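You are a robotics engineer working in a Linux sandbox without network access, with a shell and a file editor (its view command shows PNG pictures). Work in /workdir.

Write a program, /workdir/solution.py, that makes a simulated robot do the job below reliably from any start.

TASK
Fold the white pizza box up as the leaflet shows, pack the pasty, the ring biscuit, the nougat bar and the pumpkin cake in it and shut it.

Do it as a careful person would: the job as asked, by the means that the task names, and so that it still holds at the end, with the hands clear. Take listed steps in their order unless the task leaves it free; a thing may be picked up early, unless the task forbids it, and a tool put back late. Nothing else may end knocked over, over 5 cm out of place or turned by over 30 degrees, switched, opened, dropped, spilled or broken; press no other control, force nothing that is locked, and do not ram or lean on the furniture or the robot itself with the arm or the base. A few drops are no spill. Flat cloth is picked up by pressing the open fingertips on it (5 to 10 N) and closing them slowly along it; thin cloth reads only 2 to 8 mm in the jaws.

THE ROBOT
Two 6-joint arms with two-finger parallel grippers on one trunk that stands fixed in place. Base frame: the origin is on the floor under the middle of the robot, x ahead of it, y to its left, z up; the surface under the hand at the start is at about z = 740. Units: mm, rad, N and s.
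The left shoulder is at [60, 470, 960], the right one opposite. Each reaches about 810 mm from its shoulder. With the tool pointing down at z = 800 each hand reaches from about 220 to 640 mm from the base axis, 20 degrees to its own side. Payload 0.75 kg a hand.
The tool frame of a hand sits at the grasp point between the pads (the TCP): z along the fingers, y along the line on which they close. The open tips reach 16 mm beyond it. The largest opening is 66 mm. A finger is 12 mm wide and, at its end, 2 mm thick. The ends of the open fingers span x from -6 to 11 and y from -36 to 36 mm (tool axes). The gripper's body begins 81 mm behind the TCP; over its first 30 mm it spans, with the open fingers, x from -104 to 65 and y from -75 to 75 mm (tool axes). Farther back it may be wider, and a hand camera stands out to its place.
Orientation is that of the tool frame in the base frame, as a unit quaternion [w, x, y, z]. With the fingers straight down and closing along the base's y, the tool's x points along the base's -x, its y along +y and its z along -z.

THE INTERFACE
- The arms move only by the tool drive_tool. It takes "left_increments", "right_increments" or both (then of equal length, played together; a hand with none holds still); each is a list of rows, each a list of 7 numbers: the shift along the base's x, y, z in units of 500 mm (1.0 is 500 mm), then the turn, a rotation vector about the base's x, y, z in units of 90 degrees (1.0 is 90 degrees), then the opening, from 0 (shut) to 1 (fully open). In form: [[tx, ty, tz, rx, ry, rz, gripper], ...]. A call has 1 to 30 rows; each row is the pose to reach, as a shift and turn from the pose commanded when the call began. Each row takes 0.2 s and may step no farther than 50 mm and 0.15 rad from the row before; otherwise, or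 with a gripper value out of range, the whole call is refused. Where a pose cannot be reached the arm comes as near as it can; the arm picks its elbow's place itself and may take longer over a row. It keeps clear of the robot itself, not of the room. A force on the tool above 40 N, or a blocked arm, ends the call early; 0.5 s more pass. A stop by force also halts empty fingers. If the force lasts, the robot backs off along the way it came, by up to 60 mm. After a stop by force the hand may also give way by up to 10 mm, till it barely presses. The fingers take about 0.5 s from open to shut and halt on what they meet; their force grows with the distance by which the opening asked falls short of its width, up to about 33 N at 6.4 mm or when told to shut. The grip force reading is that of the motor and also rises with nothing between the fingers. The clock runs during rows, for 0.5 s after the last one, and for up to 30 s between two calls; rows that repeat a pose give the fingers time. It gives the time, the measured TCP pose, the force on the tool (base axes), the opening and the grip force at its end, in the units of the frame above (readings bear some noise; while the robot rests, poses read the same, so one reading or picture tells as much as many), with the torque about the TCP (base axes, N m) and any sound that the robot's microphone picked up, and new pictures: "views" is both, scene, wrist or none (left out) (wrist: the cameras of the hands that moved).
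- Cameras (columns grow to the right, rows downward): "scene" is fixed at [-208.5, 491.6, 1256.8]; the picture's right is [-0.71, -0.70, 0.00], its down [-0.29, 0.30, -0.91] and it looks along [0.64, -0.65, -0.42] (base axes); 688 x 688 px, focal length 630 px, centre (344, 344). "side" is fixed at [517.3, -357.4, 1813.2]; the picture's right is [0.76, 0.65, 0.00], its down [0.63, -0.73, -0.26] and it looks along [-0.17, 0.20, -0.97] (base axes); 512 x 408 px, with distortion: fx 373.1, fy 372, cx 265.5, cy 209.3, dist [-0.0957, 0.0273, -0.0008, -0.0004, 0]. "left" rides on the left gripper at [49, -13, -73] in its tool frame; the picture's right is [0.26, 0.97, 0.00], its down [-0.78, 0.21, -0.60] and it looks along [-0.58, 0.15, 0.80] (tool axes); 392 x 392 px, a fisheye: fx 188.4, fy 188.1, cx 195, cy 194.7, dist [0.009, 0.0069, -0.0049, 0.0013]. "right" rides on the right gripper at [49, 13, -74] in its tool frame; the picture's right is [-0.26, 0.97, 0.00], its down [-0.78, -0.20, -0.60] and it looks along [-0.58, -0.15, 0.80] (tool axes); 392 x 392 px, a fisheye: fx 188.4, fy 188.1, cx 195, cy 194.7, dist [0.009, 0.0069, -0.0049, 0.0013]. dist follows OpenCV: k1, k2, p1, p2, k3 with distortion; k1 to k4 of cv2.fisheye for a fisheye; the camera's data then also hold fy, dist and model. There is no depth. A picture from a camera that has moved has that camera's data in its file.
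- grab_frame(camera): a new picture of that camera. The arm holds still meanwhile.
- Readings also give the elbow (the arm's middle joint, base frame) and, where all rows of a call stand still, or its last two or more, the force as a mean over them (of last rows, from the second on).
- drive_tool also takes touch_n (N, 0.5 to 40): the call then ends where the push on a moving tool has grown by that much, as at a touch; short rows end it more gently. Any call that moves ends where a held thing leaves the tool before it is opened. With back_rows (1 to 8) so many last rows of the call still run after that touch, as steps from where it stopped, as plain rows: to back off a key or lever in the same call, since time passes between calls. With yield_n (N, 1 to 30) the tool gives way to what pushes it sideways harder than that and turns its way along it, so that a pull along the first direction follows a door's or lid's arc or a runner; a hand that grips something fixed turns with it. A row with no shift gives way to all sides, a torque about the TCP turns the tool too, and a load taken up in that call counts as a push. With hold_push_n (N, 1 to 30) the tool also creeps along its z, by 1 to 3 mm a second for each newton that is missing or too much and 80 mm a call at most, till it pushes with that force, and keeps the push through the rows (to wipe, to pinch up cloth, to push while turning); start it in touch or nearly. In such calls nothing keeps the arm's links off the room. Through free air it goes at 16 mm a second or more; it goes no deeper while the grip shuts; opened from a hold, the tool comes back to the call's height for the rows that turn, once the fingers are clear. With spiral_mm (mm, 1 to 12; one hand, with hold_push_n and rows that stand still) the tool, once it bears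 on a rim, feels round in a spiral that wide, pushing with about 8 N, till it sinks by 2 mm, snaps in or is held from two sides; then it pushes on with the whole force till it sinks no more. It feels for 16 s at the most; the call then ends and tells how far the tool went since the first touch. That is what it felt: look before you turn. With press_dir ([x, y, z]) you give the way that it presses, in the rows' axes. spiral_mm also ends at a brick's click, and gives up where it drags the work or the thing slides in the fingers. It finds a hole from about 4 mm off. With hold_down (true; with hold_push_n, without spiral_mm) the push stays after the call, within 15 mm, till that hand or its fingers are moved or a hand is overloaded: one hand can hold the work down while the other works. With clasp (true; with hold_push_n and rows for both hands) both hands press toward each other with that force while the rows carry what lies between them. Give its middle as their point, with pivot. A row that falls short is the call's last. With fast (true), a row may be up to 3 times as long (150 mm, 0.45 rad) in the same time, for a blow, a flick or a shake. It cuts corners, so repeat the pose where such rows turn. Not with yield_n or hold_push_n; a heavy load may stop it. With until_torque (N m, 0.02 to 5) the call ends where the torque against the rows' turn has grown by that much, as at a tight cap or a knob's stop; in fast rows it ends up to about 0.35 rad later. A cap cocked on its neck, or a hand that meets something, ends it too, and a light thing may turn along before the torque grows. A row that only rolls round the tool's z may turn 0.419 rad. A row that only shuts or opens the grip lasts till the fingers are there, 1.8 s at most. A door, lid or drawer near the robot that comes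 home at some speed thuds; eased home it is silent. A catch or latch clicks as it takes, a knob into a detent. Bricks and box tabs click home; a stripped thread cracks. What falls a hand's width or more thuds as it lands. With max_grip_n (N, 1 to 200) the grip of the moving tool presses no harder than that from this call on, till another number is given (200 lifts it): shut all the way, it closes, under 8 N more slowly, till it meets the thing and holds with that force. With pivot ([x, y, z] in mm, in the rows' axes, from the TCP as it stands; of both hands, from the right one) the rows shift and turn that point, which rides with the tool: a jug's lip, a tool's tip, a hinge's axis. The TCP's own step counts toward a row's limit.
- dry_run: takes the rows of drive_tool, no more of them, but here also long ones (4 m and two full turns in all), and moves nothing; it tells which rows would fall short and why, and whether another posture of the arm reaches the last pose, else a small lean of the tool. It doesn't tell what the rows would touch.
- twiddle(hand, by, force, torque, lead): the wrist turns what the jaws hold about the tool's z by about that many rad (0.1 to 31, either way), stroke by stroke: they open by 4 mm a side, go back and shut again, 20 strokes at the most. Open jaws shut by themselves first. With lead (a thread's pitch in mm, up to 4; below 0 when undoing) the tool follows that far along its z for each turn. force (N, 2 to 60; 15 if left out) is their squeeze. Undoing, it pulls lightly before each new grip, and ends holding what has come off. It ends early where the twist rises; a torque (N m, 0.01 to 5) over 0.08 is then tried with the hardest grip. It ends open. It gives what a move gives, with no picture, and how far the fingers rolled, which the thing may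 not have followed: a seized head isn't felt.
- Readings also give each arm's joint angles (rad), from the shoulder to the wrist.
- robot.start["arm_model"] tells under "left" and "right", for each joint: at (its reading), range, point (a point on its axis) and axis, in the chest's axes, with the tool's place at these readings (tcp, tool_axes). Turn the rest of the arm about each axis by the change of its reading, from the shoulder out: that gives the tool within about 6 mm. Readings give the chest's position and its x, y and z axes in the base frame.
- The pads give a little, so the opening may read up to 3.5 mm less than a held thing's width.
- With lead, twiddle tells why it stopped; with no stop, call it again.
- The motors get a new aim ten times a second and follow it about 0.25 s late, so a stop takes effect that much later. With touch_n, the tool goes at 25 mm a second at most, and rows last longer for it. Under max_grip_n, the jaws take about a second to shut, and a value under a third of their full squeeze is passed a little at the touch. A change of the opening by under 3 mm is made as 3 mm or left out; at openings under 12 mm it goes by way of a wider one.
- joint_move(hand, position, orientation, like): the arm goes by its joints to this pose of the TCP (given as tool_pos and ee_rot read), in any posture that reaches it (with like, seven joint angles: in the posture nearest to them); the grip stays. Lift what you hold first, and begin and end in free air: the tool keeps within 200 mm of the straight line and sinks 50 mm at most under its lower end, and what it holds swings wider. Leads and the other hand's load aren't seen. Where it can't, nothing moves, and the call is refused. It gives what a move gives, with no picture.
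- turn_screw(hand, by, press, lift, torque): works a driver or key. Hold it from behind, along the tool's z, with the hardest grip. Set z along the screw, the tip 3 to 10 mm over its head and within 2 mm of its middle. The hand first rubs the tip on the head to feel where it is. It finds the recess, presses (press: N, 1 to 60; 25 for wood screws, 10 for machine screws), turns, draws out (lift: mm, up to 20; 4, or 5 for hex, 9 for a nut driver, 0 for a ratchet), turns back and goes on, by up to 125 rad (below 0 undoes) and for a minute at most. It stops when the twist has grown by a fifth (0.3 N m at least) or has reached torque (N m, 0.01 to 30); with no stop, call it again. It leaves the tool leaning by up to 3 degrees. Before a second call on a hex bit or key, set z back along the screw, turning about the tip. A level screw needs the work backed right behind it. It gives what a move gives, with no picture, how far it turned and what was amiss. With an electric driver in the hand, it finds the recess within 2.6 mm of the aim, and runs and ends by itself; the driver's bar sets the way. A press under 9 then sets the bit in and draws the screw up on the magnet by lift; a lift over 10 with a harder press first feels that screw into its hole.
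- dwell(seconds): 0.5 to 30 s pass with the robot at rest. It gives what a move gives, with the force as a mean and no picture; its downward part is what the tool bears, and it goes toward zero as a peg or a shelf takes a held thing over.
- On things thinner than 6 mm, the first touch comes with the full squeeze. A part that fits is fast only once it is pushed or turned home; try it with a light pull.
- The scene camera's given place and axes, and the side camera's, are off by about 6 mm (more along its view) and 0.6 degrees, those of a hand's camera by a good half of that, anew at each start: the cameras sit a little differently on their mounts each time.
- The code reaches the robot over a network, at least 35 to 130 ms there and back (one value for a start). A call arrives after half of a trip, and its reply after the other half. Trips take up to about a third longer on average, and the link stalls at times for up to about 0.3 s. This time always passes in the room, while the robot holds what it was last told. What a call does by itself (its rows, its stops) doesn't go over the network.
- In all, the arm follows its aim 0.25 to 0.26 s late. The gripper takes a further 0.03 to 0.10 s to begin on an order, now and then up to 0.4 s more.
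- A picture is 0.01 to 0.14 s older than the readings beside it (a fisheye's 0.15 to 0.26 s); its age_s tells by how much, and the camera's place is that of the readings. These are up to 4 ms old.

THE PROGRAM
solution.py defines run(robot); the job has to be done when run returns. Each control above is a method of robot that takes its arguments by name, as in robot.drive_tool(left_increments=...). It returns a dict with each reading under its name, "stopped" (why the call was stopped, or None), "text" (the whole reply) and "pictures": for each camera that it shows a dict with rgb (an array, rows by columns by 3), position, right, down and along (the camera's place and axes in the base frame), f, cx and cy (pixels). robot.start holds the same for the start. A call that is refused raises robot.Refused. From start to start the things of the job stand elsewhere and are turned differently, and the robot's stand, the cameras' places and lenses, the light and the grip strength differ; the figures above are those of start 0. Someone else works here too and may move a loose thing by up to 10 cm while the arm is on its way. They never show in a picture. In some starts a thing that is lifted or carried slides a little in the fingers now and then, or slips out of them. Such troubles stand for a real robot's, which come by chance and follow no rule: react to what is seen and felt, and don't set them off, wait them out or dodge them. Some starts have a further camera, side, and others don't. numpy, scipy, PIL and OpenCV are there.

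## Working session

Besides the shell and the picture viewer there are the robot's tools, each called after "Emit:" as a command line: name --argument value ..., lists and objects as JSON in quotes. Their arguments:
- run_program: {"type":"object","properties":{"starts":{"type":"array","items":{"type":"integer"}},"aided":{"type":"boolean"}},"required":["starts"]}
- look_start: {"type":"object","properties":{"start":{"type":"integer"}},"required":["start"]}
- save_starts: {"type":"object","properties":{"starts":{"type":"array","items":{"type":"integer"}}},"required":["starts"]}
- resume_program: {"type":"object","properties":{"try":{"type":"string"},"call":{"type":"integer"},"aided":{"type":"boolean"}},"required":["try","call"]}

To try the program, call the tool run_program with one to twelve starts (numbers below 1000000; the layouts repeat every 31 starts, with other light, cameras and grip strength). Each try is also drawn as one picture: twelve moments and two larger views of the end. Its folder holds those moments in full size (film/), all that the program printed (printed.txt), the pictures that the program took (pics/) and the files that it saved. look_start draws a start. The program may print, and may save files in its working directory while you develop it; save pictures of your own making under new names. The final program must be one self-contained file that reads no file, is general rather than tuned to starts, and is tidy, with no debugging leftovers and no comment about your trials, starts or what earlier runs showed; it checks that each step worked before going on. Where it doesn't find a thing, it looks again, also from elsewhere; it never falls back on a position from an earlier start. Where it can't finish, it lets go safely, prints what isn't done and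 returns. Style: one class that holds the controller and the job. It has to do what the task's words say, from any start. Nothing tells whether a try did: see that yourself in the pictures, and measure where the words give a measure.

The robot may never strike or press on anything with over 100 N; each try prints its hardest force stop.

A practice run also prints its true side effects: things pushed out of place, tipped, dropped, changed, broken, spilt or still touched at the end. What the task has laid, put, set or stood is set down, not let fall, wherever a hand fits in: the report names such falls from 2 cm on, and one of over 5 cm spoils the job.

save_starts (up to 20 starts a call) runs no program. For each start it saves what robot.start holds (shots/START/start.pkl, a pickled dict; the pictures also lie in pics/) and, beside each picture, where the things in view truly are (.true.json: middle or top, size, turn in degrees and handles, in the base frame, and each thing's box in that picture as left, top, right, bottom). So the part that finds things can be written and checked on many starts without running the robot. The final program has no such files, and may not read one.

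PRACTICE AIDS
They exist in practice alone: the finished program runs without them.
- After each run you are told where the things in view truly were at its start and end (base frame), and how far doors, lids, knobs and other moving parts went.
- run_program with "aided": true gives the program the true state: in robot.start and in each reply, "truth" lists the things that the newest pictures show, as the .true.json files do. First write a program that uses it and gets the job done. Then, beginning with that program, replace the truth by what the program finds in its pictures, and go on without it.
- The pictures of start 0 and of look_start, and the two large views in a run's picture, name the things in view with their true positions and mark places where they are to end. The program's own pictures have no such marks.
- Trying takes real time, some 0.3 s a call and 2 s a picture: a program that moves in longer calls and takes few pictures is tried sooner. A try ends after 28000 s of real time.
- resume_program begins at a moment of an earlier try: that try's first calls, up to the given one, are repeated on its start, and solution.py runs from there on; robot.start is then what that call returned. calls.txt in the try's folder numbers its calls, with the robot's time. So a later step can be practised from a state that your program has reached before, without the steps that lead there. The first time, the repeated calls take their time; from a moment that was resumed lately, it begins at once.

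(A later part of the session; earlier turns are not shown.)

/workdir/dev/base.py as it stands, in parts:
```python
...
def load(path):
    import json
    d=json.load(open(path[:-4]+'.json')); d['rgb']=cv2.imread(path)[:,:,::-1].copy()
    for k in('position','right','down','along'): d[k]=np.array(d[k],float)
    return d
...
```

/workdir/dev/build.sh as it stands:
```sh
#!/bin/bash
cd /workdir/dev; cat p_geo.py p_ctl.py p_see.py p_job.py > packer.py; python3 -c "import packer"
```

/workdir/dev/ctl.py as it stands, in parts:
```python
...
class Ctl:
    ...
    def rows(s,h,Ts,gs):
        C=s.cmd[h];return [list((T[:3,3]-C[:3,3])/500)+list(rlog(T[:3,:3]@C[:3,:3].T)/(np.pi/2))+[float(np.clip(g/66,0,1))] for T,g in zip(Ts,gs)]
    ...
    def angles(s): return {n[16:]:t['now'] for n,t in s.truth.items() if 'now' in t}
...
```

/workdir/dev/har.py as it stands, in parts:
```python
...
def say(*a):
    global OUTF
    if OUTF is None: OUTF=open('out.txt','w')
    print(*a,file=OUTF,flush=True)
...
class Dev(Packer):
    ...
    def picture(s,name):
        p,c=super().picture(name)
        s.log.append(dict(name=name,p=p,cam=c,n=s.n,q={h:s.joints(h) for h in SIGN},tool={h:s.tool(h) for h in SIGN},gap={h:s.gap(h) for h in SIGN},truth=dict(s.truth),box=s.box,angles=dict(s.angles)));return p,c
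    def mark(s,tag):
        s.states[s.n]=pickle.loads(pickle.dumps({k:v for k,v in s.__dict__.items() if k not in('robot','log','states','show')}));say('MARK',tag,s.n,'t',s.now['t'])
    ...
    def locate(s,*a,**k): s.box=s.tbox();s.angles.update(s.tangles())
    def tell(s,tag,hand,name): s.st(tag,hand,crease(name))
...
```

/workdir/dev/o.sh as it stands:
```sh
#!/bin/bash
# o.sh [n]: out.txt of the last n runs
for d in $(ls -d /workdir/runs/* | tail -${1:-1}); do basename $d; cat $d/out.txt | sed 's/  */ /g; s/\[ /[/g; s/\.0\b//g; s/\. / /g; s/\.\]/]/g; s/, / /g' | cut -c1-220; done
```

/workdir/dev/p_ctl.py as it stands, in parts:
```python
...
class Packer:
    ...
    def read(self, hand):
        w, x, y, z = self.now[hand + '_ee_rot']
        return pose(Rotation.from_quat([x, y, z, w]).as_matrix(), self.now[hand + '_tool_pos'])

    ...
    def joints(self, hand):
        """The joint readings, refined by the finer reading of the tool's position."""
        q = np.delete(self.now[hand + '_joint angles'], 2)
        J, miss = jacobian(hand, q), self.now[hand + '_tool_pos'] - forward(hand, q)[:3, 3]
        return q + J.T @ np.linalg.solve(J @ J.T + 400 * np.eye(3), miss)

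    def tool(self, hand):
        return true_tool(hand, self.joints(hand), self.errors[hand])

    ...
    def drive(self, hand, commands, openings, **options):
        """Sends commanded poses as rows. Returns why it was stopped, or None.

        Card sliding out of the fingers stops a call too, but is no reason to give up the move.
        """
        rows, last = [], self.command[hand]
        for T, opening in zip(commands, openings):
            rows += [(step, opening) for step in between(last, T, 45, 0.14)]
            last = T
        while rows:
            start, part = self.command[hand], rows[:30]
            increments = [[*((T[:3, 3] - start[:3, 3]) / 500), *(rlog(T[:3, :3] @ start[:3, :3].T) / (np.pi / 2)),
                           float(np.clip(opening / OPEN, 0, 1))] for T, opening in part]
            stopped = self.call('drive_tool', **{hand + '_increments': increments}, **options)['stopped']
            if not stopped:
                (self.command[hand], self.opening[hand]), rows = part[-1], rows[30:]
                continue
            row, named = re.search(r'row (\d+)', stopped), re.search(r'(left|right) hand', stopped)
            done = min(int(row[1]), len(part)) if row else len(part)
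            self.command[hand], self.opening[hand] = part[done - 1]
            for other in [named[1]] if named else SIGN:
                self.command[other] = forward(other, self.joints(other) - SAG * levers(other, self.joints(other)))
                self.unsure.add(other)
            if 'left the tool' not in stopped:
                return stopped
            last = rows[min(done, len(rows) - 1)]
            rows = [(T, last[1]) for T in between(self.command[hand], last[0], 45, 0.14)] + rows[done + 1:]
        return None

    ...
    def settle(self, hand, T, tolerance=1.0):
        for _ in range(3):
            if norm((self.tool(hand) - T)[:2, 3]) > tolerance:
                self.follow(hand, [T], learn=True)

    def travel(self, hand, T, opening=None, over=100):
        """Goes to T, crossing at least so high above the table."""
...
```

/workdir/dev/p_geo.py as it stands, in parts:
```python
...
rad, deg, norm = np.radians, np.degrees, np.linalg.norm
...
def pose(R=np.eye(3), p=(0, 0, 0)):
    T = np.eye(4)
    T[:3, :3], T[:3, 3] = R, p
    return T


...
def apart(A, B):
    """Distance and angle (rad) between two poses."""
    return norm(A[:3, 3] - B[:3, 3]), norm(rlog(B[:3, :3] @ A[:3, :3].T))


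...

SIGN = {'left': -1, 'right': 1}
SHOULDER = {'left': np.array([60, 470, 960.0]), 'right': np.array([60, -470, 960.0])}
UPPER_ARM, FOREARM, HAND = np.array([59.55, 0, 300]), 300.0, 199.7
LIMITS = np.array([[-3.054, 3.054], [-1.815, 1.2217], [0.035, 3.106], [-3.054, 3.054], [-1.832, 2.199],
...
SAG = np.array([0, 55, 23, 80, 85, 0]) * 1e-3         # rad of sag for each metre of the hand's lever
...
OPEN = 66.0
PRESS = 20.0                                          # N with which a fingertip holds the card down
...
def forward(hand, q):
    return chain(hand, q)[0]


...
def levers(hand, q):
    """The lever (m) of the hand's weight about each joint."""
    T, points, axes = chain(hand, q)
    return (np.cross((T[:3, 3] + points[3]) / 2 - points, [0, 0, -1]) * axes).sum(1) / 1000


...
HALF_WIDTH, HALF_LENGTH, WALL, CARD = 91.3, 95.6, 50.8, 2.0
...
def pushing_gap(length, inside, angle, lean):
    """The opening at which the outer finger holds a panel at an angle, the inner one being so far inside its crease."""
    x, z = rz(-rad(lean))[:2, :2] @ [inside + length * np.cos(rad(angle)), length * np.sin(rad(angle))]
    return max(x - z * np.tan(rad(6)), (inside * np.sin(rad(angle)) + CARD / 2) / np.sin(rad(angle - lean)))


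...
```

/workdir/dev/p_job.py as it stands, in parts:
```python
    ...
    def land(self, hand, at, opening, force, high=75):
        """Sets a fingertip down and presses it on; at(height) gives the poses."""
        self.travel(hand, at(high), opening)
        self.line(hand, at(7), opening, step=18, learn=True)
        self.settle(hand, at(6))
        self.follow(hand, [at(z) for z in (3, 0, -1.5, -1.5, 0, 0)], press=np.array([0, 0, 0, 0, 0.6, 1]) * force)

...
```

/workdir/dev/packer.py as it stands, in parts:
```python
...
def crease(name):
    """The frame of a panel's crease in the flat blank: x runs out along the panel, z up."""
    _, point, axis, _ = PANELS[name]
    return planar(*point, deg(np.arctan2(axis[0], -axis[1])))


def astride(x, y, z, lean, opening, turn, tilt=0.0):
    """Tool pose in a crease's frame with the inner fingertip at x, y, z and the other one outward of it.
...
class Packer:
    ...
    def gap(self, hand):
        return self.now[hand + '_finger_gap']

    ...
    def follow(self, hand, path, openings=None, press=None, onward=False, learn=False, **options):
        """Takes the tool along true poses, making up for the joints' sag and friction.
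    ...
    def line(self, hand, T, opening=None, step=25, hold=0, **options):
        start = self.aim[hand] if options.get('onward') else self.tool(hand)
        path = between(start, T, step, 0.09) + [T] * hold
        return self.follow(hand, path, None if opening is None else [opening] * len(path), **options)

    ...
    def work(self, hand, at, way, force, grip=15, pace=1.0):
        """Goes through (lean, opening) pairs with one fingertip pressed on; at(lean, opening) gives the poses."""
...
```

```bash
cd /workdir; cat > solution.py <<'E'
import sys; sys.path.insert(0,'/workdir/dev')
from har import *
@main
def run(robot):
    c=Dev(robot,('068_start1',246));h='right';l='left';c.show=('F','A','B','Lf','Rf','Ls','Rs');name='front wall';KF=crease(name)
    c.locate();K=c.box@KF;turn=1 if (K@astride(0,0,0,0,0,1))[0,0]<0 else -1
    R=lambda r,g,z=0,a=30:K@astride(-a,-45,2+z,r,g,turn)
    L=lambda x,z,g:K@astride(x,50,z,-30,g,-turn,15)
    for g in(33,30,27):
        c.line(l,L(2-.866*g,3+.49*g,g),g,step=5,hold=1,press=2,onward=True,max_grip_n=15);c.tell(f'g {g}',l,name)
    c.mark('closed')
    c.follow(h,[R(45,58,1,a) for a in(31,33,34,34)],[58]*4,press=0,onward=True);c.tell('slid',h,name)
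    R=partial(R,a=34)
    c.work(h,R,[(45,58),(30,56),(15,48),(0,40)],8);c.tell('up',h,name);c.mark('upright')
    c.line(l,L(-30,24,44),44,step=5,onward=True);c.tell('open',l,name)
    c.follow(l,[L(x,z,50) for x,z in((-28,32),(-24,45),(-19,60),(-12,80),(0,110),(20,140))],[50]*6);c.tell('left away',h,name);c.mark('away')
    for a in(28,22,17,13,10,8,6):
        c.line(h,R(0,a+1.5,0,a),a+1.5,step=3,hold=1,press=4,onward=True,max_grip_n=20);c.tell(f'a {a}',h,name)
    c.picture('right');c.mark('shut')
E
```

```text
(no output)
```

Emit:
resume_program --try "068_start1" --call 246 --aided true

```text
start 1: the program ran to its end; ended at 541 s after 10 calls; force stops 0; side effects: bake box inner is still touched; picture: runs/069_start1/film.png
truly, at the start (base frame, mm): white pizza box middle [369.0, -197.0, 741.0], turned 172.0 degrees; pasty middle [497.0, 80.0, 754.0], turned -160.0 degrees; white pizza box inside top [369.0, -199.0, 742.0], turned 172.0 degrees; ring biscuit middle [487.0, 157.0, 753.0], turned -164.0 degrees; nougat bar middle [452.0, 218.0, 753.0], turned -167.0 degrees; pumpkin cake middle [446.0, 276.0, 754.0], turned -162.0 degrees; white pizza box front wall middle [385.0, -77.0, 741.0], turned to -0.0 degrees (shut 90.0, open 0.0); white pizza box wall top middle [389.0, -49.0, 741.0], turned to -0.0 degrees (shut 90.0, open 0.0); white pizza box right front ear middle [270.0, -61.0, 741.0], turned to -0.0 degrees (shut 90.0, open 0.0); white pizza box inner wall middle [393.0, -22.0, 741.0], turned to 0.0 degrees (shut 90.0, open 0.0); baking sheet middle [470.0, 175.0, 744.0], turned -164.0 degrees; white pizza box right side middle [253.0, -181.0, 741.0], turned to 0.0 degrees (shut 90.0, open 0.0); white pizza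 box left front ear middle [501.0, -92.0, 741.0], turned to -0.0 degrees (shut 90.0, open 0.0); white pizza box left side middle [484.0, -213.0, 741.0], turned to 0.0 degrees (shut 90.0, open 0.0); white pizza box back wall middle [352.0, -317.0, 741.0], turned to -0.0 degrees (shut 90.0, open 0.0); white pizza box right back ear middle [237.0, -301.0, 741.0], turned to 0.0 degrees (shut 90.0, open 0.0)
truly, at the end (base frame, mm): white pizza box middle [377.0, -235.0, 741.0], turned 172.0 degrees; pasty middle [497.0, 80.0, 754.0], turned -160.0 degrees; white pizza box inside top [377.0, -236.0, 742.0], turned 172.0 degrees; ring biscuit middle [487.0, 157.0, 753.0], turned -164.0 degrees; nougat bar middle [452.0, 218.0, 753.0], turned -167.0 degrees; pumpkin cake middle [446.0, 276.0, 754.0], turned -162.0 degrees; white pizza box wall top middle [389.0, -142.0, 791.0], turned to 97.6 degrees (shut 90.0, open 0.0); white pizza box inner wall middle [387.0, -160.0, 772.0], turned to 44.9 degrees (shut 90.0, open 0.0); white pizza box front wall middle [390.0, -140.0, 767.0], turned to 88.6 degrees (shut 90.0, open 0.0); white pizza box left side middle [467.0, -247.0, 767.0], turned to 90.2 degrees (shut 90.0, open 0.0); white pizza box right side middle [286.0, -223.0, 767.0], turned to 90.2 degrees (shut 90.0, open 0.0); white pizza box left back ear middle [427.0, -340.0, 766.0], turned to 79.4 degrees (shut 90.0, open 0.0); box leaflet middle [626.0, -268.0, 873.0], turned -93.0 degrees; white pizza box back wall middle [360.0, -355.0, 741.0], turned to -0.0 degrees (shut 90.0, open 0.0); white pizza box right back ear middle [299.0, -325.0, 766.0], turned to 74.6 degrees (shut 90.0, open 0.0); baking sheet middle [470.0, 175.0, 744.0], turned -164.0 degrees
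truly, parts that move: white pizza box front wall turns from 90 (shut) to 0 (open) degrees: -0 at the start, -0 to 90.9 on the way, 88.6 at the end; white pizza box wall top turns from 90 (shut) to 0 (open) degrees: -0 at the start, -0 to 100.2 on the way, 97.6 at the end; white pizza box right front ear turns from 90 (shut) to 0 (open) degrees: -0 at the start, -0 to 106.4 on the way, 89.9 at the end; white pizza box inner wall turns from 90 (shut) to 0 (open) degrees: 0 at the start, 0 to 60.9 on the way, 44.9 at the end; white pizza box right side turns from 90 (shut) to 0 (open) degrees: 0 at the start, 0 to 91.6 on the way, 90.2 at the end; white pizza box left front ear turns from 90 (shut) to 0 (open) degrees: -0 at the start, -0 to 103.7 on the way, 89.9 at the end; white pizza box left side turns from 90 (shut) to 0 (open) degrees: 0 at the start, 0 to 91.3 on the way, 90.2 at the end; white pizza box back wall turns from 90 (shut) to 0 (open) degrees: -0 at the start, -3.8 to -0 on the way, -0 at the end
```

```bash
cd /workdir; dev/o.sh
```

```text
069_start1
STOP 247 stopped in row 4 (left hand): the held thing left the tool; the commanded pose is now the measured one
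g 33 [-26.2 50.7 23.9] [2.6 46.3 7.6] g 33.3 0.9 F [0 -1 2] Ls90 Rs90 Lf90? Rf90? F89 A99 B47 box [375.2 -239.7] -3
STOP 249 stopped in row 2 (left hand): the held thing left the tool; the commanded pose is now the measured one
g 30 [-24.2 51.2 20.7] [1.1 47.3 6.3] g 29.4 2.1 F [0 -3 1] Ls90 Rs90 Lf90? Rf90? F89 A99 B52 box [375.2 -239.7] -3
STOP 251 stopped in row 2 (left hand): the held thing left the tool; the commanded pose is now the measured one
g 27 [-20.9 50.6 19.5] [0.6 47.8 7.1] g 25 19.6 F [1 -4 6] Ls90 Rs90 Lf90? Rf90? F89 A98 B60 box [375.4 -239.6] -3
MARK closed 252 t 532.2
slid [-28.9 -44.7 26.5] [10.4 -44.4 69 ] g 57.9 2.8 F [-0 1 -4] Ls90 Rs90 Lf90? Rf90? F89 A99 B61 box [387.2 -234 ] -4
up [-17.5 -51.5 26.2] [21.2 -47.2 27.9] g 39 0.1 F [-3 -4 1] Ls90 Rs90 Lf90? Rf90? F89 A98 B61 box [374 -241.6] -9
MARK upright 254 t 537.4
open [-37.1 56.6 24.9] [1.4 53.6 3.5] g 44.2 0.1 F [-3 6 1] Ls90 Rs90 Lf90? Rf90? F89 A98 B45 box [376.8 -235.3] -8
left away [-25.6 -52 26.4] [13.6 -48.5 28.1] g 39.4 0.6 F [-3 -3 2] Ls90 Rs90 Lf90? Rf90? F89 A98 B45 box [376.8 -235 ] -8
MARK away 256 t 540.7
Traceback (most recent call last):
 File "/workdir/dev/har.py" line 53 in run
 try: f(robot)
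 ~^^^^^^^
 File "solution.py" line 18 in run
 c.line(h,R(0,a+1.5,0,a),a+1.5,step=3,hold=1,press=4,onward=True,max_grip_n=20);c.tell(f'a {a}',h,name)
 ~^^^^^^^^^^^^^
TypeError: run.<locals>.<lambda>() got multiple values for argument 'a'
```

```bash
cd /workdir; cat > solution.py <<'E'
import sys; sys.path.insert(0,'/workdir/dev')
from har import *
@main
def run(robot):
    c=Dev(robot,('068_start1',246));h='right';l='left';c.show=('F','A','B');name='front wall';KF=crease(name)
    c.locate();K=c.box@KF;turn=1 if (K@astride(0,0,0,0,0,1))[0,0]<0 else -1
    L=lambda x,z,g:K@astride(x,50,z,-30,g,-turn,15)
    c.tell('R',h,name)
    call=c.call
    def cc(*a,**k):
        r=call(*a,**k);c.tell('R',h,name);say(r['text'][:600] if r['stopped'] else '');return r
    c.call=cc
    for g in(33,):
        c.line(l,L(2-.866*g,3+.49*g,g),g,step=5,hold=1,press=2,onward=True,max_grip_n=15);c.tell(f'g {g}',l,name)
    c.call('dwell',seconds=2)
E
```

```text
(no output)
```

Emit:
resume_program --try "068_start1" --call 246 --aided true

```text
start 1: the program ran to its end; ended at 531 s after 3 calls; force stops 0; side effects: bake box is still touched; bake box front is still touched; bake box inner is still touched; picture: runs/070_start1/film.png
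truly, at the start (base frame, mm): white pizza box middle [369.0, -197.0, 741.0], turned 172.0 degrees; pasty middle [497.0, 80.0, 754.0], turned -160.0 degrees; white pizza box inside top [369.0, -199.0, 742.0], turned 172.0 degrees; ring biscuit middle [487.0, 157.0, 753.0], turned -164.0 degrees; nougat bar middle [452.0, 218.0, 753.0], turned -167.0 degrees; pumpkin cake middle [446.0, 276.0, 754.0], turned -162.0 degrees; white pizza box front wall middle [385.0, -77.0, 741.0], turned to -0.0 degrees (shut 90.0, open 0.0); white pizza box wall top middle [389.0, -49.0, 741.0], turned to -0.0 degrees (shut 90.0, open 0.0); white pizza box right front ear middle [270.0, -61.0, 741.0], turned to -0.0 degrees (shut 90.0, open 0.0); white pizza box inner wall middle [393.0, -22.0, 741.0], turned to 0.0 degrees (shut 90.0, open 0.0); baking sheet middle [470.0, 175.0, 744.0], turned -164.0 degrees; white pizza box right side middle [253.0, -181.0, 741.0], turned to 0.0 degrees (shut 90.0, open 0.0); white pizza box left front ear middle [501.0, -92.0, 741.0], turned to -0.0 degrees (shut 90.0, open 0.0); white pizza box left side middle [484.0, -213.0, 741.0], turned to 0.0 degrees (shut 90.0, open 0.0); white pizza box back wall middle [352.0, -317.0, 741.0], turned to -0.0 degrees (shut 90.0, open 0.0); white pizza box right back ear middle [237.0, -301.0, 741.0], turned to 0.0 degrees (shut 90.0, open 0.0)
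truly, at the end (base frame, mm): white pizza box middle [375.0, -239.0, 741.0], turned 177.0 degrees; pasty middle [497.0, 80.0, 754.0], turned -160.0 degrees; white pizza box inside top [375.0, -241.0, 743.0], turned 177.0 degrees; ring biscuit middle [487.0, 157.0, 753.0], turned -164.0 degrees; nougat bar middle [452.0, 218.0, 753.0], turned -167.0 degrees; pumpkin cake middle [446.0, 276.0, 754.0], turned -162.0 degrees; white pizza box inner wall middle [379.0, -165.0, 771.0], turned to 41.3 degrees (shut 90.0, open 0.0); white pizza box front wall middle [381.0, -144.0, 767.0], turned to 90.3 degrees (shut 90.0, open 0.0); white pizza box wall top middle [381.0, -147.0, 791.0], turned to 99.9 degrees (shut 90.0, open 0.0); white pizza box left side middle [466.0, -245.0, 767.0], turned to 90.3 degrees (shut 90.0, open 0.0); white pizza box right side middle [284.0, -234.0, 767.0], turned to 90.2 degrees (shut 90.0, open 0.0); white pizza box left back ear middle [433.0, -341.0, 766.0], turned to 79.5 degrees (shut 90.0, open 0.0); white pizza box right back ear middle [305.0, -335.0, 766.0], turned to 74.7 degrees (shut 90.0, open 0.0); white pizza box back wall middle [368.0, -360.0, 741.0], turned to 0.0 degrees (shut 90.0, open 0.0); box leaflet middle [626.0, -268.0, 873.0], turned -93.0 degrees; white pizza box lid middle [361.0, -476.0, 741.0], turned to -0.0 degrees (shut 90.0, open 0.0)
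truly, parts that move: white pizza box front wall turns from 90 (shut) to 0 (open) degrees: -0 at the start, -0 to 90.4 on the way, 90.3 at the end; white pizza box wall top turns from 90 (shut) to 0 (open) degrees: -0 at the start, -0 to 100.2 on the way, 99.9 at the end; white pizza box right front ear turns from 90 (shut) to 0 (open) degrees: -0 at the start, -0 to -0 on the way, -0 at the end; white pizza box inner wall turns from 90 (shut) to 0 (open) degrees: 0 at the start, 0 to 41.6 on the way, 41.3 at the end; white pizza box right side turns from 90 (shut) to 0 (open) degrees: 0 at the start, 0 to 90.3 on the way, 90.2 at the end; white pizza box left front ear turns from 90 (shut) to 0 (open) degrees: -0 at the start, -0 to -0 on the way, -0 at the end; white pizza box left side turns from 90 (shut) to 0 (open) degrees: 0 at the start, 0 to 90.3 on the way, 90.3 at the end; white pizza box back wall turns from 90 (shut) to 0 (open) degrees: -0 at the start, -0 to -0 on the way, 0 at the end
```

```bash
cd /workdir; dev/o.sh
```

```text
070_start1
R [-28.6 -45.2 3.1] [9.8 -46.4 41.6] g 54.4 0 F [3 2 24] F90 A100 B42 box [375 -239.3] -4
STOP 247 stopped in row 4 (left hand): the held thing left the tool; the commanded pose is now the measured one
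R [-28.9 -44.9 3.1] [10.6 -46.2 42.8] g 56 0.1 F [-2 -2 6] F90 A100 B42 box [375 -239.3] -4
t: 526.7
left_tool_pos: [318.8 -150.7 766]
left_ee_rot: [0.25 0.956 -0.08 0.135]
left_force: [0.9 -2.8 -0.1]
left_wrist_torque: [0.29 -0.03 0.05]
left_finger_gap: 31.7
left_grip_force: 22.4
left_joint angles: [1.18 1.054 0 0.939 -0.023 0.574 -2.114]
left_elbow: [171 202 1057.1]
right_tool_pos: [435.2 -169.4 779.7]
right_ee_rot: [0.001 0.071 0.914 0.4]
right_force: [-2.2 -1.7 6.4]
right_wrist_torque: [-0.24 -0.19 -0.07]
right_finger_gap: 56
right_grip_force: 0.1
right_joint angles: [0.401 0.644 0 1.906 1.422 0.719 -0.644]
right_elbow: [268.9 -381 
R [-28.8 -45.1 3.2] [10.9 -46.2 43.1] g 56.3 0.1 F [-2 -1 3] F90 A100 B41 box [375 -239.3] -4

g 33 [-27.6 50.3 25.4] [0.8 45.9 9.3] g 33 4.1 F [-2 6 -0] F90 A100 B41 box [375 -239.3] -4
R [-29 -45.2 3.3] [10.9 -46.4 43.4] g 56.6 0.1 F [-2 -1 2] F90 A100 B41 box [375.1 -239.3] -3
```

```bash
cd /workdir; python3 - <<'E'
s=open('dev/p_ctl.py').read()
old=s[s.index("            row, named = re.search"):s.index("            last = rows[min(done")]
new='''            row = re.search(r'row (\\d+)', stopped)
            done = min(int(row[1]), len(part)) if row else len(part)
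            self.opening[hand], kept = part[done - 1][1], self.command[OTHER[hand]]
            for each in SIGN:
                self.command[each] = forward(each, self.joints(each) - SAG * levers(each, self.joints(each)))
                self.unsure.add(each)
            if 'left the tool' not in stopped:
                return stopped
            if apart(kept, self.command[OTHER[hand]])[0] > 8:
                self.drive(OTHER[hand], [kept], [self.opening[OTHER[hand]]])
'''
s=s.replace(old,new)
open('dev/p_ctl.py','w').write(s)
s=open('dev/p_geo.py').read()
s=s.replace("SIGN = {'left': -1, 'right': 1}\n","SIGN = {'left': -1, 'right': 1}\nOTHER = {'left': 'right', 'right': 'left'}\n")
open('dev/p_geo.py','w').write(s)
s=open('dev/p_job.py').read()
s+='''
    def roll_over(self):
        """The right hand stands the front wall up, the left one hooks the inner wall down, the right one shuts it."""
        name = 'front wall'
        self.locate('right')
        frame = self.box @ crease(name)
        turn = 1 if (frame @ astride(0, 0, 0, 0, 0, 1))[0, 0] < 0 else -1
        start = min(67 - 51.7 * np.cos(rad(self.angles[name])), 32)

        def cage(lean, opening, z=0, inside=start):
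            return frame @ astride(-inside + np.clip(0.3 * (z - 8), 0, 10), -45, CARD + z, lean, opening, turn)

        def hook(x, z, opening):
            return frame @ astride(x, 50, z, -30, opening, -turn, 15)

        def holding(lean, angle=89, inside=start):
            return lean, min(pushing_gap(51.7, inside, angle, lean), OPEN)

        self.land('right', partial(cage, -1, OPEN), OPEN, PRESS, high=100)
        self.tell('down', 'right', name)
        self.work('right', cage, [(-1, OPEN), holding(0, 60), holding(8, 70), holding(22, 80), holding(35, 88),
                                  holding(45)], PRESS, grip=10)
        self.tell('held', 'right', name)
        self.travel('left', hook(-30, 120, OPEN), OPEN, over=130)
        self.line('left', hook(-48, 84, OPEN), learn=True)
        self.settle('left', hook(-48, 80, OPEN))
        self.mark('over')
        beyond = np.zeros(3)
        for x, z, opening, force in ((-48, 64, 66, 0), (-48, 52, 66, 4), (-48, 46, 66, 9), (-48, 42, 66, 13),
                                     (-48, 38, 64, 16), (-47, 33, 60, 17), (-43, 27, 53, 13), (-37, 22, 45, 8),
                                     (-30, 18, 37, 6), (-25, 15, 31, 5), (-23, 14, 29, 4)):
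            T = hook(x, z, opening)
            self.line('left', pose(p=beyond) @ T, opening, step=5, hold=1, press=force, onward=True, max_grip_n=20)
            beyond[:2] = np.clip(beyond + 0.5 * (T - self.tool('left'))[:3, 3], -12, 12)[:2]
            self.tell(f'{x} {z} {beyond}', 'left', name)
        self.mark('hooked')
        self.follow('right', [cage(*holding(45, 89, a), 0, a) for a in (start, 33, 35, 36)],
                    [holding(45, 89, a)[1] for a in (start, 33, 35, 36)], press=4, onward=True)
        self.tell('slid', 'right', name)
        self.work('right', partial(cage, inside=36), [holding(lean, 89, 36) for lean in (45, 30, 15, 0)], 10)
        self.tell('upright', 'right', name)
        way = ((-27, 18, 40), (-30, 26, 46), (-28, 36, 52), (-24, 48, 54), (-18, 64, 54), (-8, 90, 54), (20, 140, 54))
        self.follow('left', [hook(*step) for step in way], [step[2] for step in way], onward=True)
        self.tell('left away', 'right', name)
        self.mark('away')
        for inside in (29, 23, 18, 14, 11, 8, 6):
            self.line('right', cage(0, inside + 1.5, 0, inside), inside + 1.5, step=3, hold=1, press=4, onward=True,
                      max_grip_n=20)
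            self.tell(f'a {inside}', 'right', name)
        self.mark('shut')
'''
open('dev/p_job.py','w').write(s)
E
dev/build.sh; cat > solution.py <<'E'
import sys; sys.path.insert(0,'/workdir/dev')
from har import *
@main
def run(robot):
    c=Dev(robot,('061_start1',221));c.show=('F','A','B','Lf','Rf','Ls','Rs')
    c.roll_over();c.picture('right')
E
```

```text
(no output)
```

Emit:
resume_program --try "061_start1" --call 221 --aided true

```text
start 1: the program ran to its end; ended at 541 s after 35 calls; force stops 0; side effects: bake box is still touched; bake box front is still touched; bake box inner is still touched; picture: runs/071_start1/film.png
truly, at the start (base frame, mm): white pizza box middle [369.0, -197.0, 741.0], turned 172.0 degrees; pasty middle [497.0, 80.0, 754.0], turned -160.0 degrees; white pizza box inside top [369.0, -199.0, 742.0], turned 172.0 degrees; ring biscuit middle [487.0, 157.0, 753.0], turned -164.0 degrees; nougat bar middle [452.0, 218.0, 753.0], turned -167.0 degrees; pumpkin cake middle [446.0, 276.0, 754.0], turned -162.0 degrees; white pizza box front wall middle [385.0, -77.0, 741.0], turned to -0.0 degrees (shut 90.0, open 0.0); white pizza box wall top middle [389.0, -49.0, 741.0], turned to -0.0 degrees (shut 90.0, open 0.0); white pizza box right front ear middle [270.0, -61.0, 741.0], turned to -0.0 degrees (shut 90.0, open 0.0); white pizza box inner wall middle [393.0, -22.0, 741.0], turned to 0.0 degrees (shut 90.0, open 0.0); baking sheet middle [470.0, 175.0, 744.0], turned -164.0 degrees; white pizza box right side middle [253.0, -181.0, 741.0], turned to 0.0 degrees (shut 90.0, open 0.0); white pizza box left front ear middle [501.0, -92.0, 741.0], turned to -0.0 degrees (shut 90.0, open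 0.0); white pizza box left side middle [484.0, -213.0, 741.0], turned to 0.0 degrees (shut 90.0, open 0.0); white pizza box back wall middle [352.0, -317.0, 741.0], turned to -0.0 degrees (shut 90.0, open 0.0); white pizza box right back ear middle [237.0, -301.0, 741.0], turned to 0.0 degrees (shut 90.0, open 0.0)
truly, at the end (base frame, mm): white pizza box middle [376.0, -236.0, 741.0], turned 175.0 degrees; pasty middle [497.0, 80.0, 754.0], turned -160.0 degrees; white pizza box inside top [376.0, -238.0, 742.0], turned 175.0 degrees; ring biscuit middle [487.0, 157.0, 753.0], turned -164.0 degrees; nougat bar middle [452.0, 218.0, 753.0], turned -167.0 degrees; pumpkin cake middle [446.0, 276.0, 754.0], turned -162.0 degrees; white pizza box left front ear middle [445.0, -149.0, 766.0], turned to 89.6 degrees (shut 90.0, open 0.0); white pizza box inner wall middle [383.0, -154.0, 768.0], turned to 65.6 degrees (shut 90.0, open 0.0); white pizza box front wall middle [384.0, -140.0, 767.0], turned to 89.0 degrees (shut 90.0, open 0.0); white pizza box wall top middle [384.0, -143.0, 791.0], turned to 96.1 degrees (shut 90.0, open 0.0); white pizza box left side middle [467.0, -244.0, 767.0], turned to 89.9 degrees (shut 90.0, open 0.0); white pizza box right front ear middle [322.0, -139.0, 766.0], turned to 89.6 degrees (shut 90.0, open 0.0); white pizza box right side middle [285.0, -229.0, 767.0], turned to 89.9 degrees (shut 90.0, open 0.0); white pizza box left back ear middle [432.0, -339.0, 766.0], turned to 79.4 degrees (shut 90.0, open 0.0); white pizza box back wall middle [366.0, -357.0, 741.0], turned to 0.0 degrees (shut 90.0, open 0.0); white pizza box right back ear middle [304.0, -331.0, 766.0], turned to 74.6 degrees (shut 90.0, open 0.0)
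truly, parts that move: white pizza box front wall turns from 90 (shut) to 0 (open) degrees: -0 at the start, -0 to 92.2 on the way, 89 at the end; white pizza box wall top turns from 90 (shut) to 0 (open) degrees: -0 at the start, -0 to 99.6 on the way, 96.1 at the end; white pizza box right front ear turns from 90 (shut) to 0 (open) degrees: -0 at the start, -0 to 108.2 on the way, 89.6 at the end; white pizza box inner wall turns from 90 (shut) to 0 (open) degrees: 0 at the start, 0 to 69.1 on the way, 65.6 at the end; white pizza box right side turns from 90 (shut) to 0 (open) degrees: 0 at the start, 0 to 90.2 on the way, 89.9 at the end; white pizza box left front ear turns from 90 (shut) to 0 (open) degrees: -0 at the start, -0 to 109.4 on the way, 89.6 at the end; white pizza box left side turns from 90 (shut) to 0 (open) degrees: 0 at the start, 0 to 90.2 on the way, 89.9 at the end; white pizza box back wall turns from 90 (shut) to 0 (open) degrees: -0 at the start, -1.2 to 0.5 on the way, 0 at the end
```

```bash
cd /workdir; dev/o.sh
```

```text
071_start1
down [-31.9 -45.4 2.6] [33.1 -45.1 1.3] g 65 0 F [5 4 11] Ls83 Rs82 Lf87 Rf87 F48 A74 B0 box [378 -238.4] -3
held [-33 -45.8 3.4] [7.2 -45.7 43.2] g 56.6 0 F [4 0 22] Ls84 Rs83 Lf108 Rf107 F92 A70 B0 box [377 -239.4] -3
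MARK over 232 t 510.7
-48 64 [0.3 -0.5 0 ] [-45.8 49 66 ] [11.3 40.6 34.3] g 65.9 0 F [-2 6 3] Ls84 Rs83 Lf109 Rf108 F92 A70 B1 box [376.6 -239.4] -3
-48 52 [0.1 0.7 0 ] [-49.1 48 60.2] [7.7 39.2 27.8] g 65.9 0 F [-4 10 10] Ls84 Rs84 Lf109 Rf108 F92 A63 B18 box [376.6 -239.4] -3
-48 46 [-0.3 1.7 0 ] [-48.5 47.5 54 ] [8 39.3 21.2] g 65.9 0.4 F [1 -2 14] Ls84 Rs84 Lf108 Rf107 F92 A50 B40 box [376.6 -239.6] -3
-48 42 [-0.6 2.6 0 ] [-48.1 47.3 52.4] [8.4 39.3 19.5] g 65.9 0 F [-1 2 20] Ls84 Rs84 Lf108 Rf107 F92 A47 B46 box [376.4 -239.6] -3
-48 38 [-1.1 2.7 0 ] [-47.4 47.2 50.2] [9.1 39.1 17.4] g 65.9 0.4 F [-3 9 23] Ls85 Rs85 Lf107 Rf106 F92 A43 B54 box [376.4 -239.6] -3
-47 33 [-1.5 3.3 0 ] [-47.1 47.1 48.7] [4.8 39.6 18 ] g 60.8 1.8 F [-2 8 25] Ls85 Rs85 Lf106 Rf105 F92 A41 B59 box [376.4 -239.6] -3
-43 27 [-1.7 5.1 0 ] [-45.7 47.5 45.7] [0.5 40.7 17.8] g 54.4 7.4 F [2 -2 18] Ls86 Rs86 Lf104 Rf104 F91 A36 B69 box [376.4 -239.6] -3
-37 22 [-2.1 5.4 0 ] [-35.9 47.3 37.4] [1.8 41.4 15 ] g 44.2 0.2 F [2 -5 2] Ls88 Rs88 Lf97 Rf97 F91 A53 B69 box [376.4 -239.6] -3
-30 18 [-1.3 3.2 0 ] [-24.7 49.9 19.1] [7.7 45.2 1 ] g 37.4 0.7 F [3 -8 4] Ls90 Rs90 Lf92 Rf92 F90 A93 B60 box [376 -239.4] -3
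-25 15 [-0.3 2.8 0 ] [-24.4 50.1 17.9] [3.4 46.3 2.1] g 32.3 2.8 F [-1 -1 7] Ls90 Rs90 Lf91 Rf91 F90 A99 B54 box [375.8 -239 ] -3
-23 14 [0.9 3.3 0 ] [-24.4 50.3 17.7] [2 46.7 2.4] g 30.7 3.8 F [-0 -4 7] Ls90 Rs90 Lf90 Rf90 F90 A100 B54 box [375.6 -239 ] -3
MARK hooked 243 t 524
slid [-33.2 -45.9 3.3] [9.4 -46.6 46.3] g 60.5 0 F [6 6 -1] Ls90 Rs90 Lf90 Rf90 F90 A100 B54 box [375 -239] -4
upright [-32.8 -45.6 3 ] [4 -44.6 3.2] g 36.8 0 F [-4 -2 15] Ls90 Rs90 Lf90 Rf90 F89 A98 B60 box [373 -238.6] -5
left away [-33 -45.4 2.7] [4.1 -44.3 2.8] g 37.1 0.1 F [-4 -2 15] Ls90 Rs90 Lf90 Rf90 F89 A95 B52 box [373 -238.6] -5
MARK away 246 t 531.1
STOP 247 stopped in row 3 (right hand): the held thing left the tool; the commanded pose is now the measured one
a 29 [-24.6 -45.4 2.6] [6.1 -44.5 2.4] g 30.7 1 F [-5 -3 12] Ls90 Rs90 Lf90 Rf90 F89 A98 B61 box [373 -241] -5
STOP 249 stopped in row 3 (right hand): the held thing left the tool; the commanded pose is now the measured one
a 23 [-21.7 -45.3 2.8] [2 -44.6 2.6] g 23.7 24.9 F [-4 -2 12] Ls90 Rs90 Lf90 Rf90 F89 A97 B64 box [373.2 -239.6] -5
a 18 [-21.7 -45.4 2.6] [2 -44.7 2.4] g 23.7 16.2 F [-7 -7 12] Ls90 Rs90 Lf90 Rf90 F89 A97 B65 box [374 -239] -5
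a 14 [-21.8 -45.4 2.7] [1.9 -44.8 2.5] g 23.7 15.9 F [-8 -8 14] Ls90 Rs90 Lf90 Rf90 F89 A96 B65 box [375 -237.6] -5
a 11 [-21.5 -45.5 2.7] [2.2 -44.9 2.4] g 23.7 15.9 F [-6 -7 13] Ls90 Rs90 Lf90 Rf90 F89 A96 B65 box [375 -237.6] -5
a 8 [-21.5 -45.2 2.7] [2.2 -44.6 2.4] g 23.7 15.6 F [-4 -7 14] Ls90 Rs90 Lf90 Rf90 F89 A96 B65 box [376 -236.4] -5
a 6 [-21.4 -45.3 2.7] [2.3 -44.7 2.4] g 23.7 15.2 F [-5 -6 13] Ls90 Rs90 Lf90 Rf90 F89 A96 B66 box [376 -236.4] -5
MARK shut 255 t 541
```

```bash
cd /workdir; cat > solution.py <<'E'
import sys; sys.path.insert(0,'/workdir/dev')
from har import *
@main
def run(robot):
    c=Dev(robot,('071_start1',255));h='right';c.show=('F','A','B','Lf','Ls');name='front wall';KF=crease(name)
    c.locate();K=c.box@KF;turn=1 if (K@astride(0,0,0,0,0,1))[0,0]<0 else -1
    def R(r,z=0,g=None):
        g=c.gap(h)
        return K@astride(2-g*np.cos(rad(r)),-45,2+z+max(-g*np.sin(rad(r)),0),r,g,turn)
    c.line(h,R(0),0,step=3,hold=3,press=2,onward=True,max_grip_n=200);c.tell('full',h,name)
    c.call('dwell',seconds=2);c.tell('dwell',h,name)
    for r in(-3,-6,0,5,10,0,-6,0):
        c.line(h,R(r),0,step=3,hold=1,press=2,onward=True);c.tell(f'r {r}',h,name)
    c.picture('right');c.mark('end')
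E
```

```text
(no output)
```

Emit:
resume_program --try "071_start1" --call 255 --aided true

```text
start 1: the program ran to its end; ended at 555 s after 11 calls; force stops 0; side effects: bake box front is still touched; bake box inner is still touched; picture: runs/072_start1/film.png
truly, at the start (base frame, mm): white pizza box middle [369.0, -197.0, 741.0], turned 172.0 degrees; pasty middle [497.0, 80.0, 754.0], turned -160.0 degrees; white pizza box inside top [369.0, -199.0, 742.0], turned 172.0 degrees; ring biscuit middle [487.0, 157.0, 753.0], turned -164.0 degrees; nougat bar middle [452.0, 218.0, 753.0], turned -167.0 degrees; pumpkin cake middle [446.0, 276.0, 754.0], turned -162.0 degrees; white pizza box front wall middle [385.0, -77.0, 741.0], turned to -0.0 degrees (shut 90.0, open 0.0); white pizza box wall top middle [389.0, -49.0, 741.0], turned to -0.0 degrees (shut 90.0, open 0.0); white pizza box right front ear middle [270.0, -61.0, 741.0], turned to -0.0 degrees (shut 90.0, open 0.0); white pizza box inner wall middle [393.0, -22.0, 741.0], turned to 0.0 degrees (shut 90.0, open 0.0); baking sheet middle [470.0, 175.0, 744.0], turned -164.0 degrees; white pizza box right side middle [253.0, -181.0, 741.0], turned to 0.0 degrees (shut 90.0, open 0.0); white pizza box left front ear middle [501.0, -92.0, 741.0], turned to -0.0 degrees (shut 90.0, open 0.0); white pizza box left side middle [484.0, -213.0, 741.0], turned to 0.0 degrees (shut 90.0, open 0.0); white pizza box back wall middle [352.0, -317.0, 741.0], turned to -0.0 degrees (shut 90.0, open 0.0); white pizza box right back ear middle [237.0, -301.0, 741.0], turned to 0.0 degrees (shut 90.0, open 0.0)
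truly, at the end (base frame, mm): white pizza box middle [377.0, -238.0, 741.0], turned 175.0 degrees; pasty middle [497.0, 80.0, 754.0], turned -160.0 degrees; white pizza box inside top [377.0, -240.0, 743.0], turned 175.0 degrees; ring biscuit middle [487.0, 157.0, 753.0], turned -164.0 degrees; nougat bar middle [452.0, 218.0, 753.0], turned -167.0 degrees; pumpkin cake middle [446.0, 276.0, 754.0], turned -162.0 degrees; white pizza box left front ear middle [447.0, -151.0, 767.0], turned to 89.6 degrees (shut 90.0, open 0.0); white pizza box front wall middle [385.0, -143.0, 767.0], turned to 90.0 degrees (shut 90.0, open 0.0); white pizza box inner wall middle [385.0, -149.0, 767.0], turned to 97.1 degrees (shut 90.0, open 0.0); white pizza box wall top middle [385.0, -146.0, 792.0], turned to 83.5 degrees (shut 90.0, open 0.0); white pizza box left side middle [468.0, -247.0, 767.0], turned to 89.0 degrees (shut 90.0, open 0.0); white pizza box right front ear middle [323.0, -140.0, 767.0], turned to 89.6 degrees (shut 90.0, open 0.0); white pizza box right side middle [285.0, -230.0, 767.0], turned to 89.0 degrees (shut 90.0, open 0.0); white pizza box left back ear middle [432.0, -342.0, 767.0], turned to 79.3 degrees (shut 90.0, open 0.0); white pizza box back wall middle [366.0, -359.0, 741.0], turned to -0.0 degrees (shut 90.0, open 0.0); white pizza box right back ear middle [303.0, -332.0, 767.0], turned to 74.5 degrees (shut 90.0, open 0.0)
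truly, parts that move: white pizza box front wall turns from 90 (shut) to 0 (open) degrees: -0 at the start, -0 to 92.2 on the way, 90 at the end; white pizza box wall top turns from 90 (shut) to 0 (open) degrees: -0 at the start, -0 to 99.6 on the way, 83.5 at the end; white pizza box right front ear turns from 90 (shut) to 0 (open) degrees: -0 at the start, -0 to 108.2 on the way, 89.6 at the end; white pizza box inner wall turns from 90 (shut) to 0 (open) degrees: 0 at the start, 0 to 106.1 on the way, 97.1 at the end; white pizza box right side turns from 90 (shut) to 0 (open) degrees: 0 at the start, 0 to 90.2 on the way, 89 at the end; white pizza box left front ear turns from 90 (shut) to 0 (open) degrees: -0 at the start, -0 to 109.4 on the way, 89.6 at the end; white pizza box left side turns from 90 (shut) to 0 (open) degrees: 0 at the start, 0 to 90.2 on the way, 89 at the end; white pizza box back wall turns from 90 (shut) to 0 (open) degrees: -0 at the start, -3 to 0.5 on the way, -0 at the end
```

```bash
cd /workdir; dev/o.sh
```

```text
072_start1
full [-21.5 -45.3 2.6] [1.9 -44.8 2.6] g 23.4 26.3 F [4 5 4] Ls90 Lf90 F89 A96 B66 box [376 -236.2] -5
dwell [-21.6 -45.1 2.8] [1.8 -44.7 2.8] g 23.4 26.3 F [4 5 4] Ls90 Lf90 F89 A96 B66 box [376 -236.6] -5
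r -3 [-12.3 -44.7 2.8] [1.7 -44.5 2.1] g 14.1 26.8 F [-3 -2 7] Ls90 Lf90 F89 A75 B97 box [375 -241] -6
r -6 [-5.7 -45.2 2.9] [1.3 -45.2 2.1] g 7 23.1 F [-4 -4 8] Ls89 Lf90 F90 A74 B106 box [375 -241.4] -5
r 0 [-5.6 -45.4 2.6] [1.8 -45.4 2.6] g 7.4 23.3 F [3 0 8] Ls89 Lf90 F90 A78 B102 box [375.8 -240.4] -5
TEXT 261 heard: click click
r 5 [-5.5 -44.5 2.8] [2.2 -44.4 3.4] g 7.7 25.1 F [3 -1 7] Ls89 Lf90 F90 A83 B98 box [376 -240.4] -5
r 10 [-5.8 -45.2 3.4] [4.2 -45.1 5.1] g 10.2 26.8 F [5 4 7] Ls89 Lf90 F91 A83 B98 box [375.8 -240.4] -5
r 0 [-5.2 -45.3 3.2] [1.8 -45.3 3.1] g 7 22.3 F [-5 -5 9] Ls89 Lf90 F90 A83 B98 box [375.8 -240.4] -5
r -6 [-5.6 -45 3.9] [1.4 -45 3.2] g 7 22.6 F [-5 -5 7] Ls89 Lf90 F90 A83 B98 box [377 -239] -5
r 0 [-5.1 -44.9 2.9] [1.9 -44.9 2.9] g 7 22.2 F [4 2 6] Ls89 Lf90 F90 A84 B97 box [376.8 -238.4] -5
MARK end 266 t 555.1
```

```bash
cd /workdir; ls pics | head -30; ls pics | wc -l; python3 -c "
import pickle
d=pickle.load(open('/workdir/runs/072_start1/states.pkl','rb'))[266]['now'];print([k for k in d]); print({k:v for k,v in d.items() if 'hear' in k or 'sound' in k})"
```

```text
0
['stopped', 'text', 't', 'left_tool_pos', 'left_ee_rot', 'left_force', 'left_wrist_torque', 'left_finger_gap', 'left_grip_force', 'left_joint angles', 'left_elbow', 'right_tool_pos', 'right_ee_rot', 'right_force', 'right_wrist_torque', 'right_finger_gap', 'right_grip_force', 'right_joint angles', 'right_elbow', 'chest position', 'chest axes', 'truth', 'arm_model', "left joints allow a turn about the tool's z of", "right joints allow a turn about the tool's z of", 'taken', 'pictures', 'left_mean force', 'right_mean force', 'stopped in row 3 (right hand)', 'heard']
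{'heard': 'click, click'}
```

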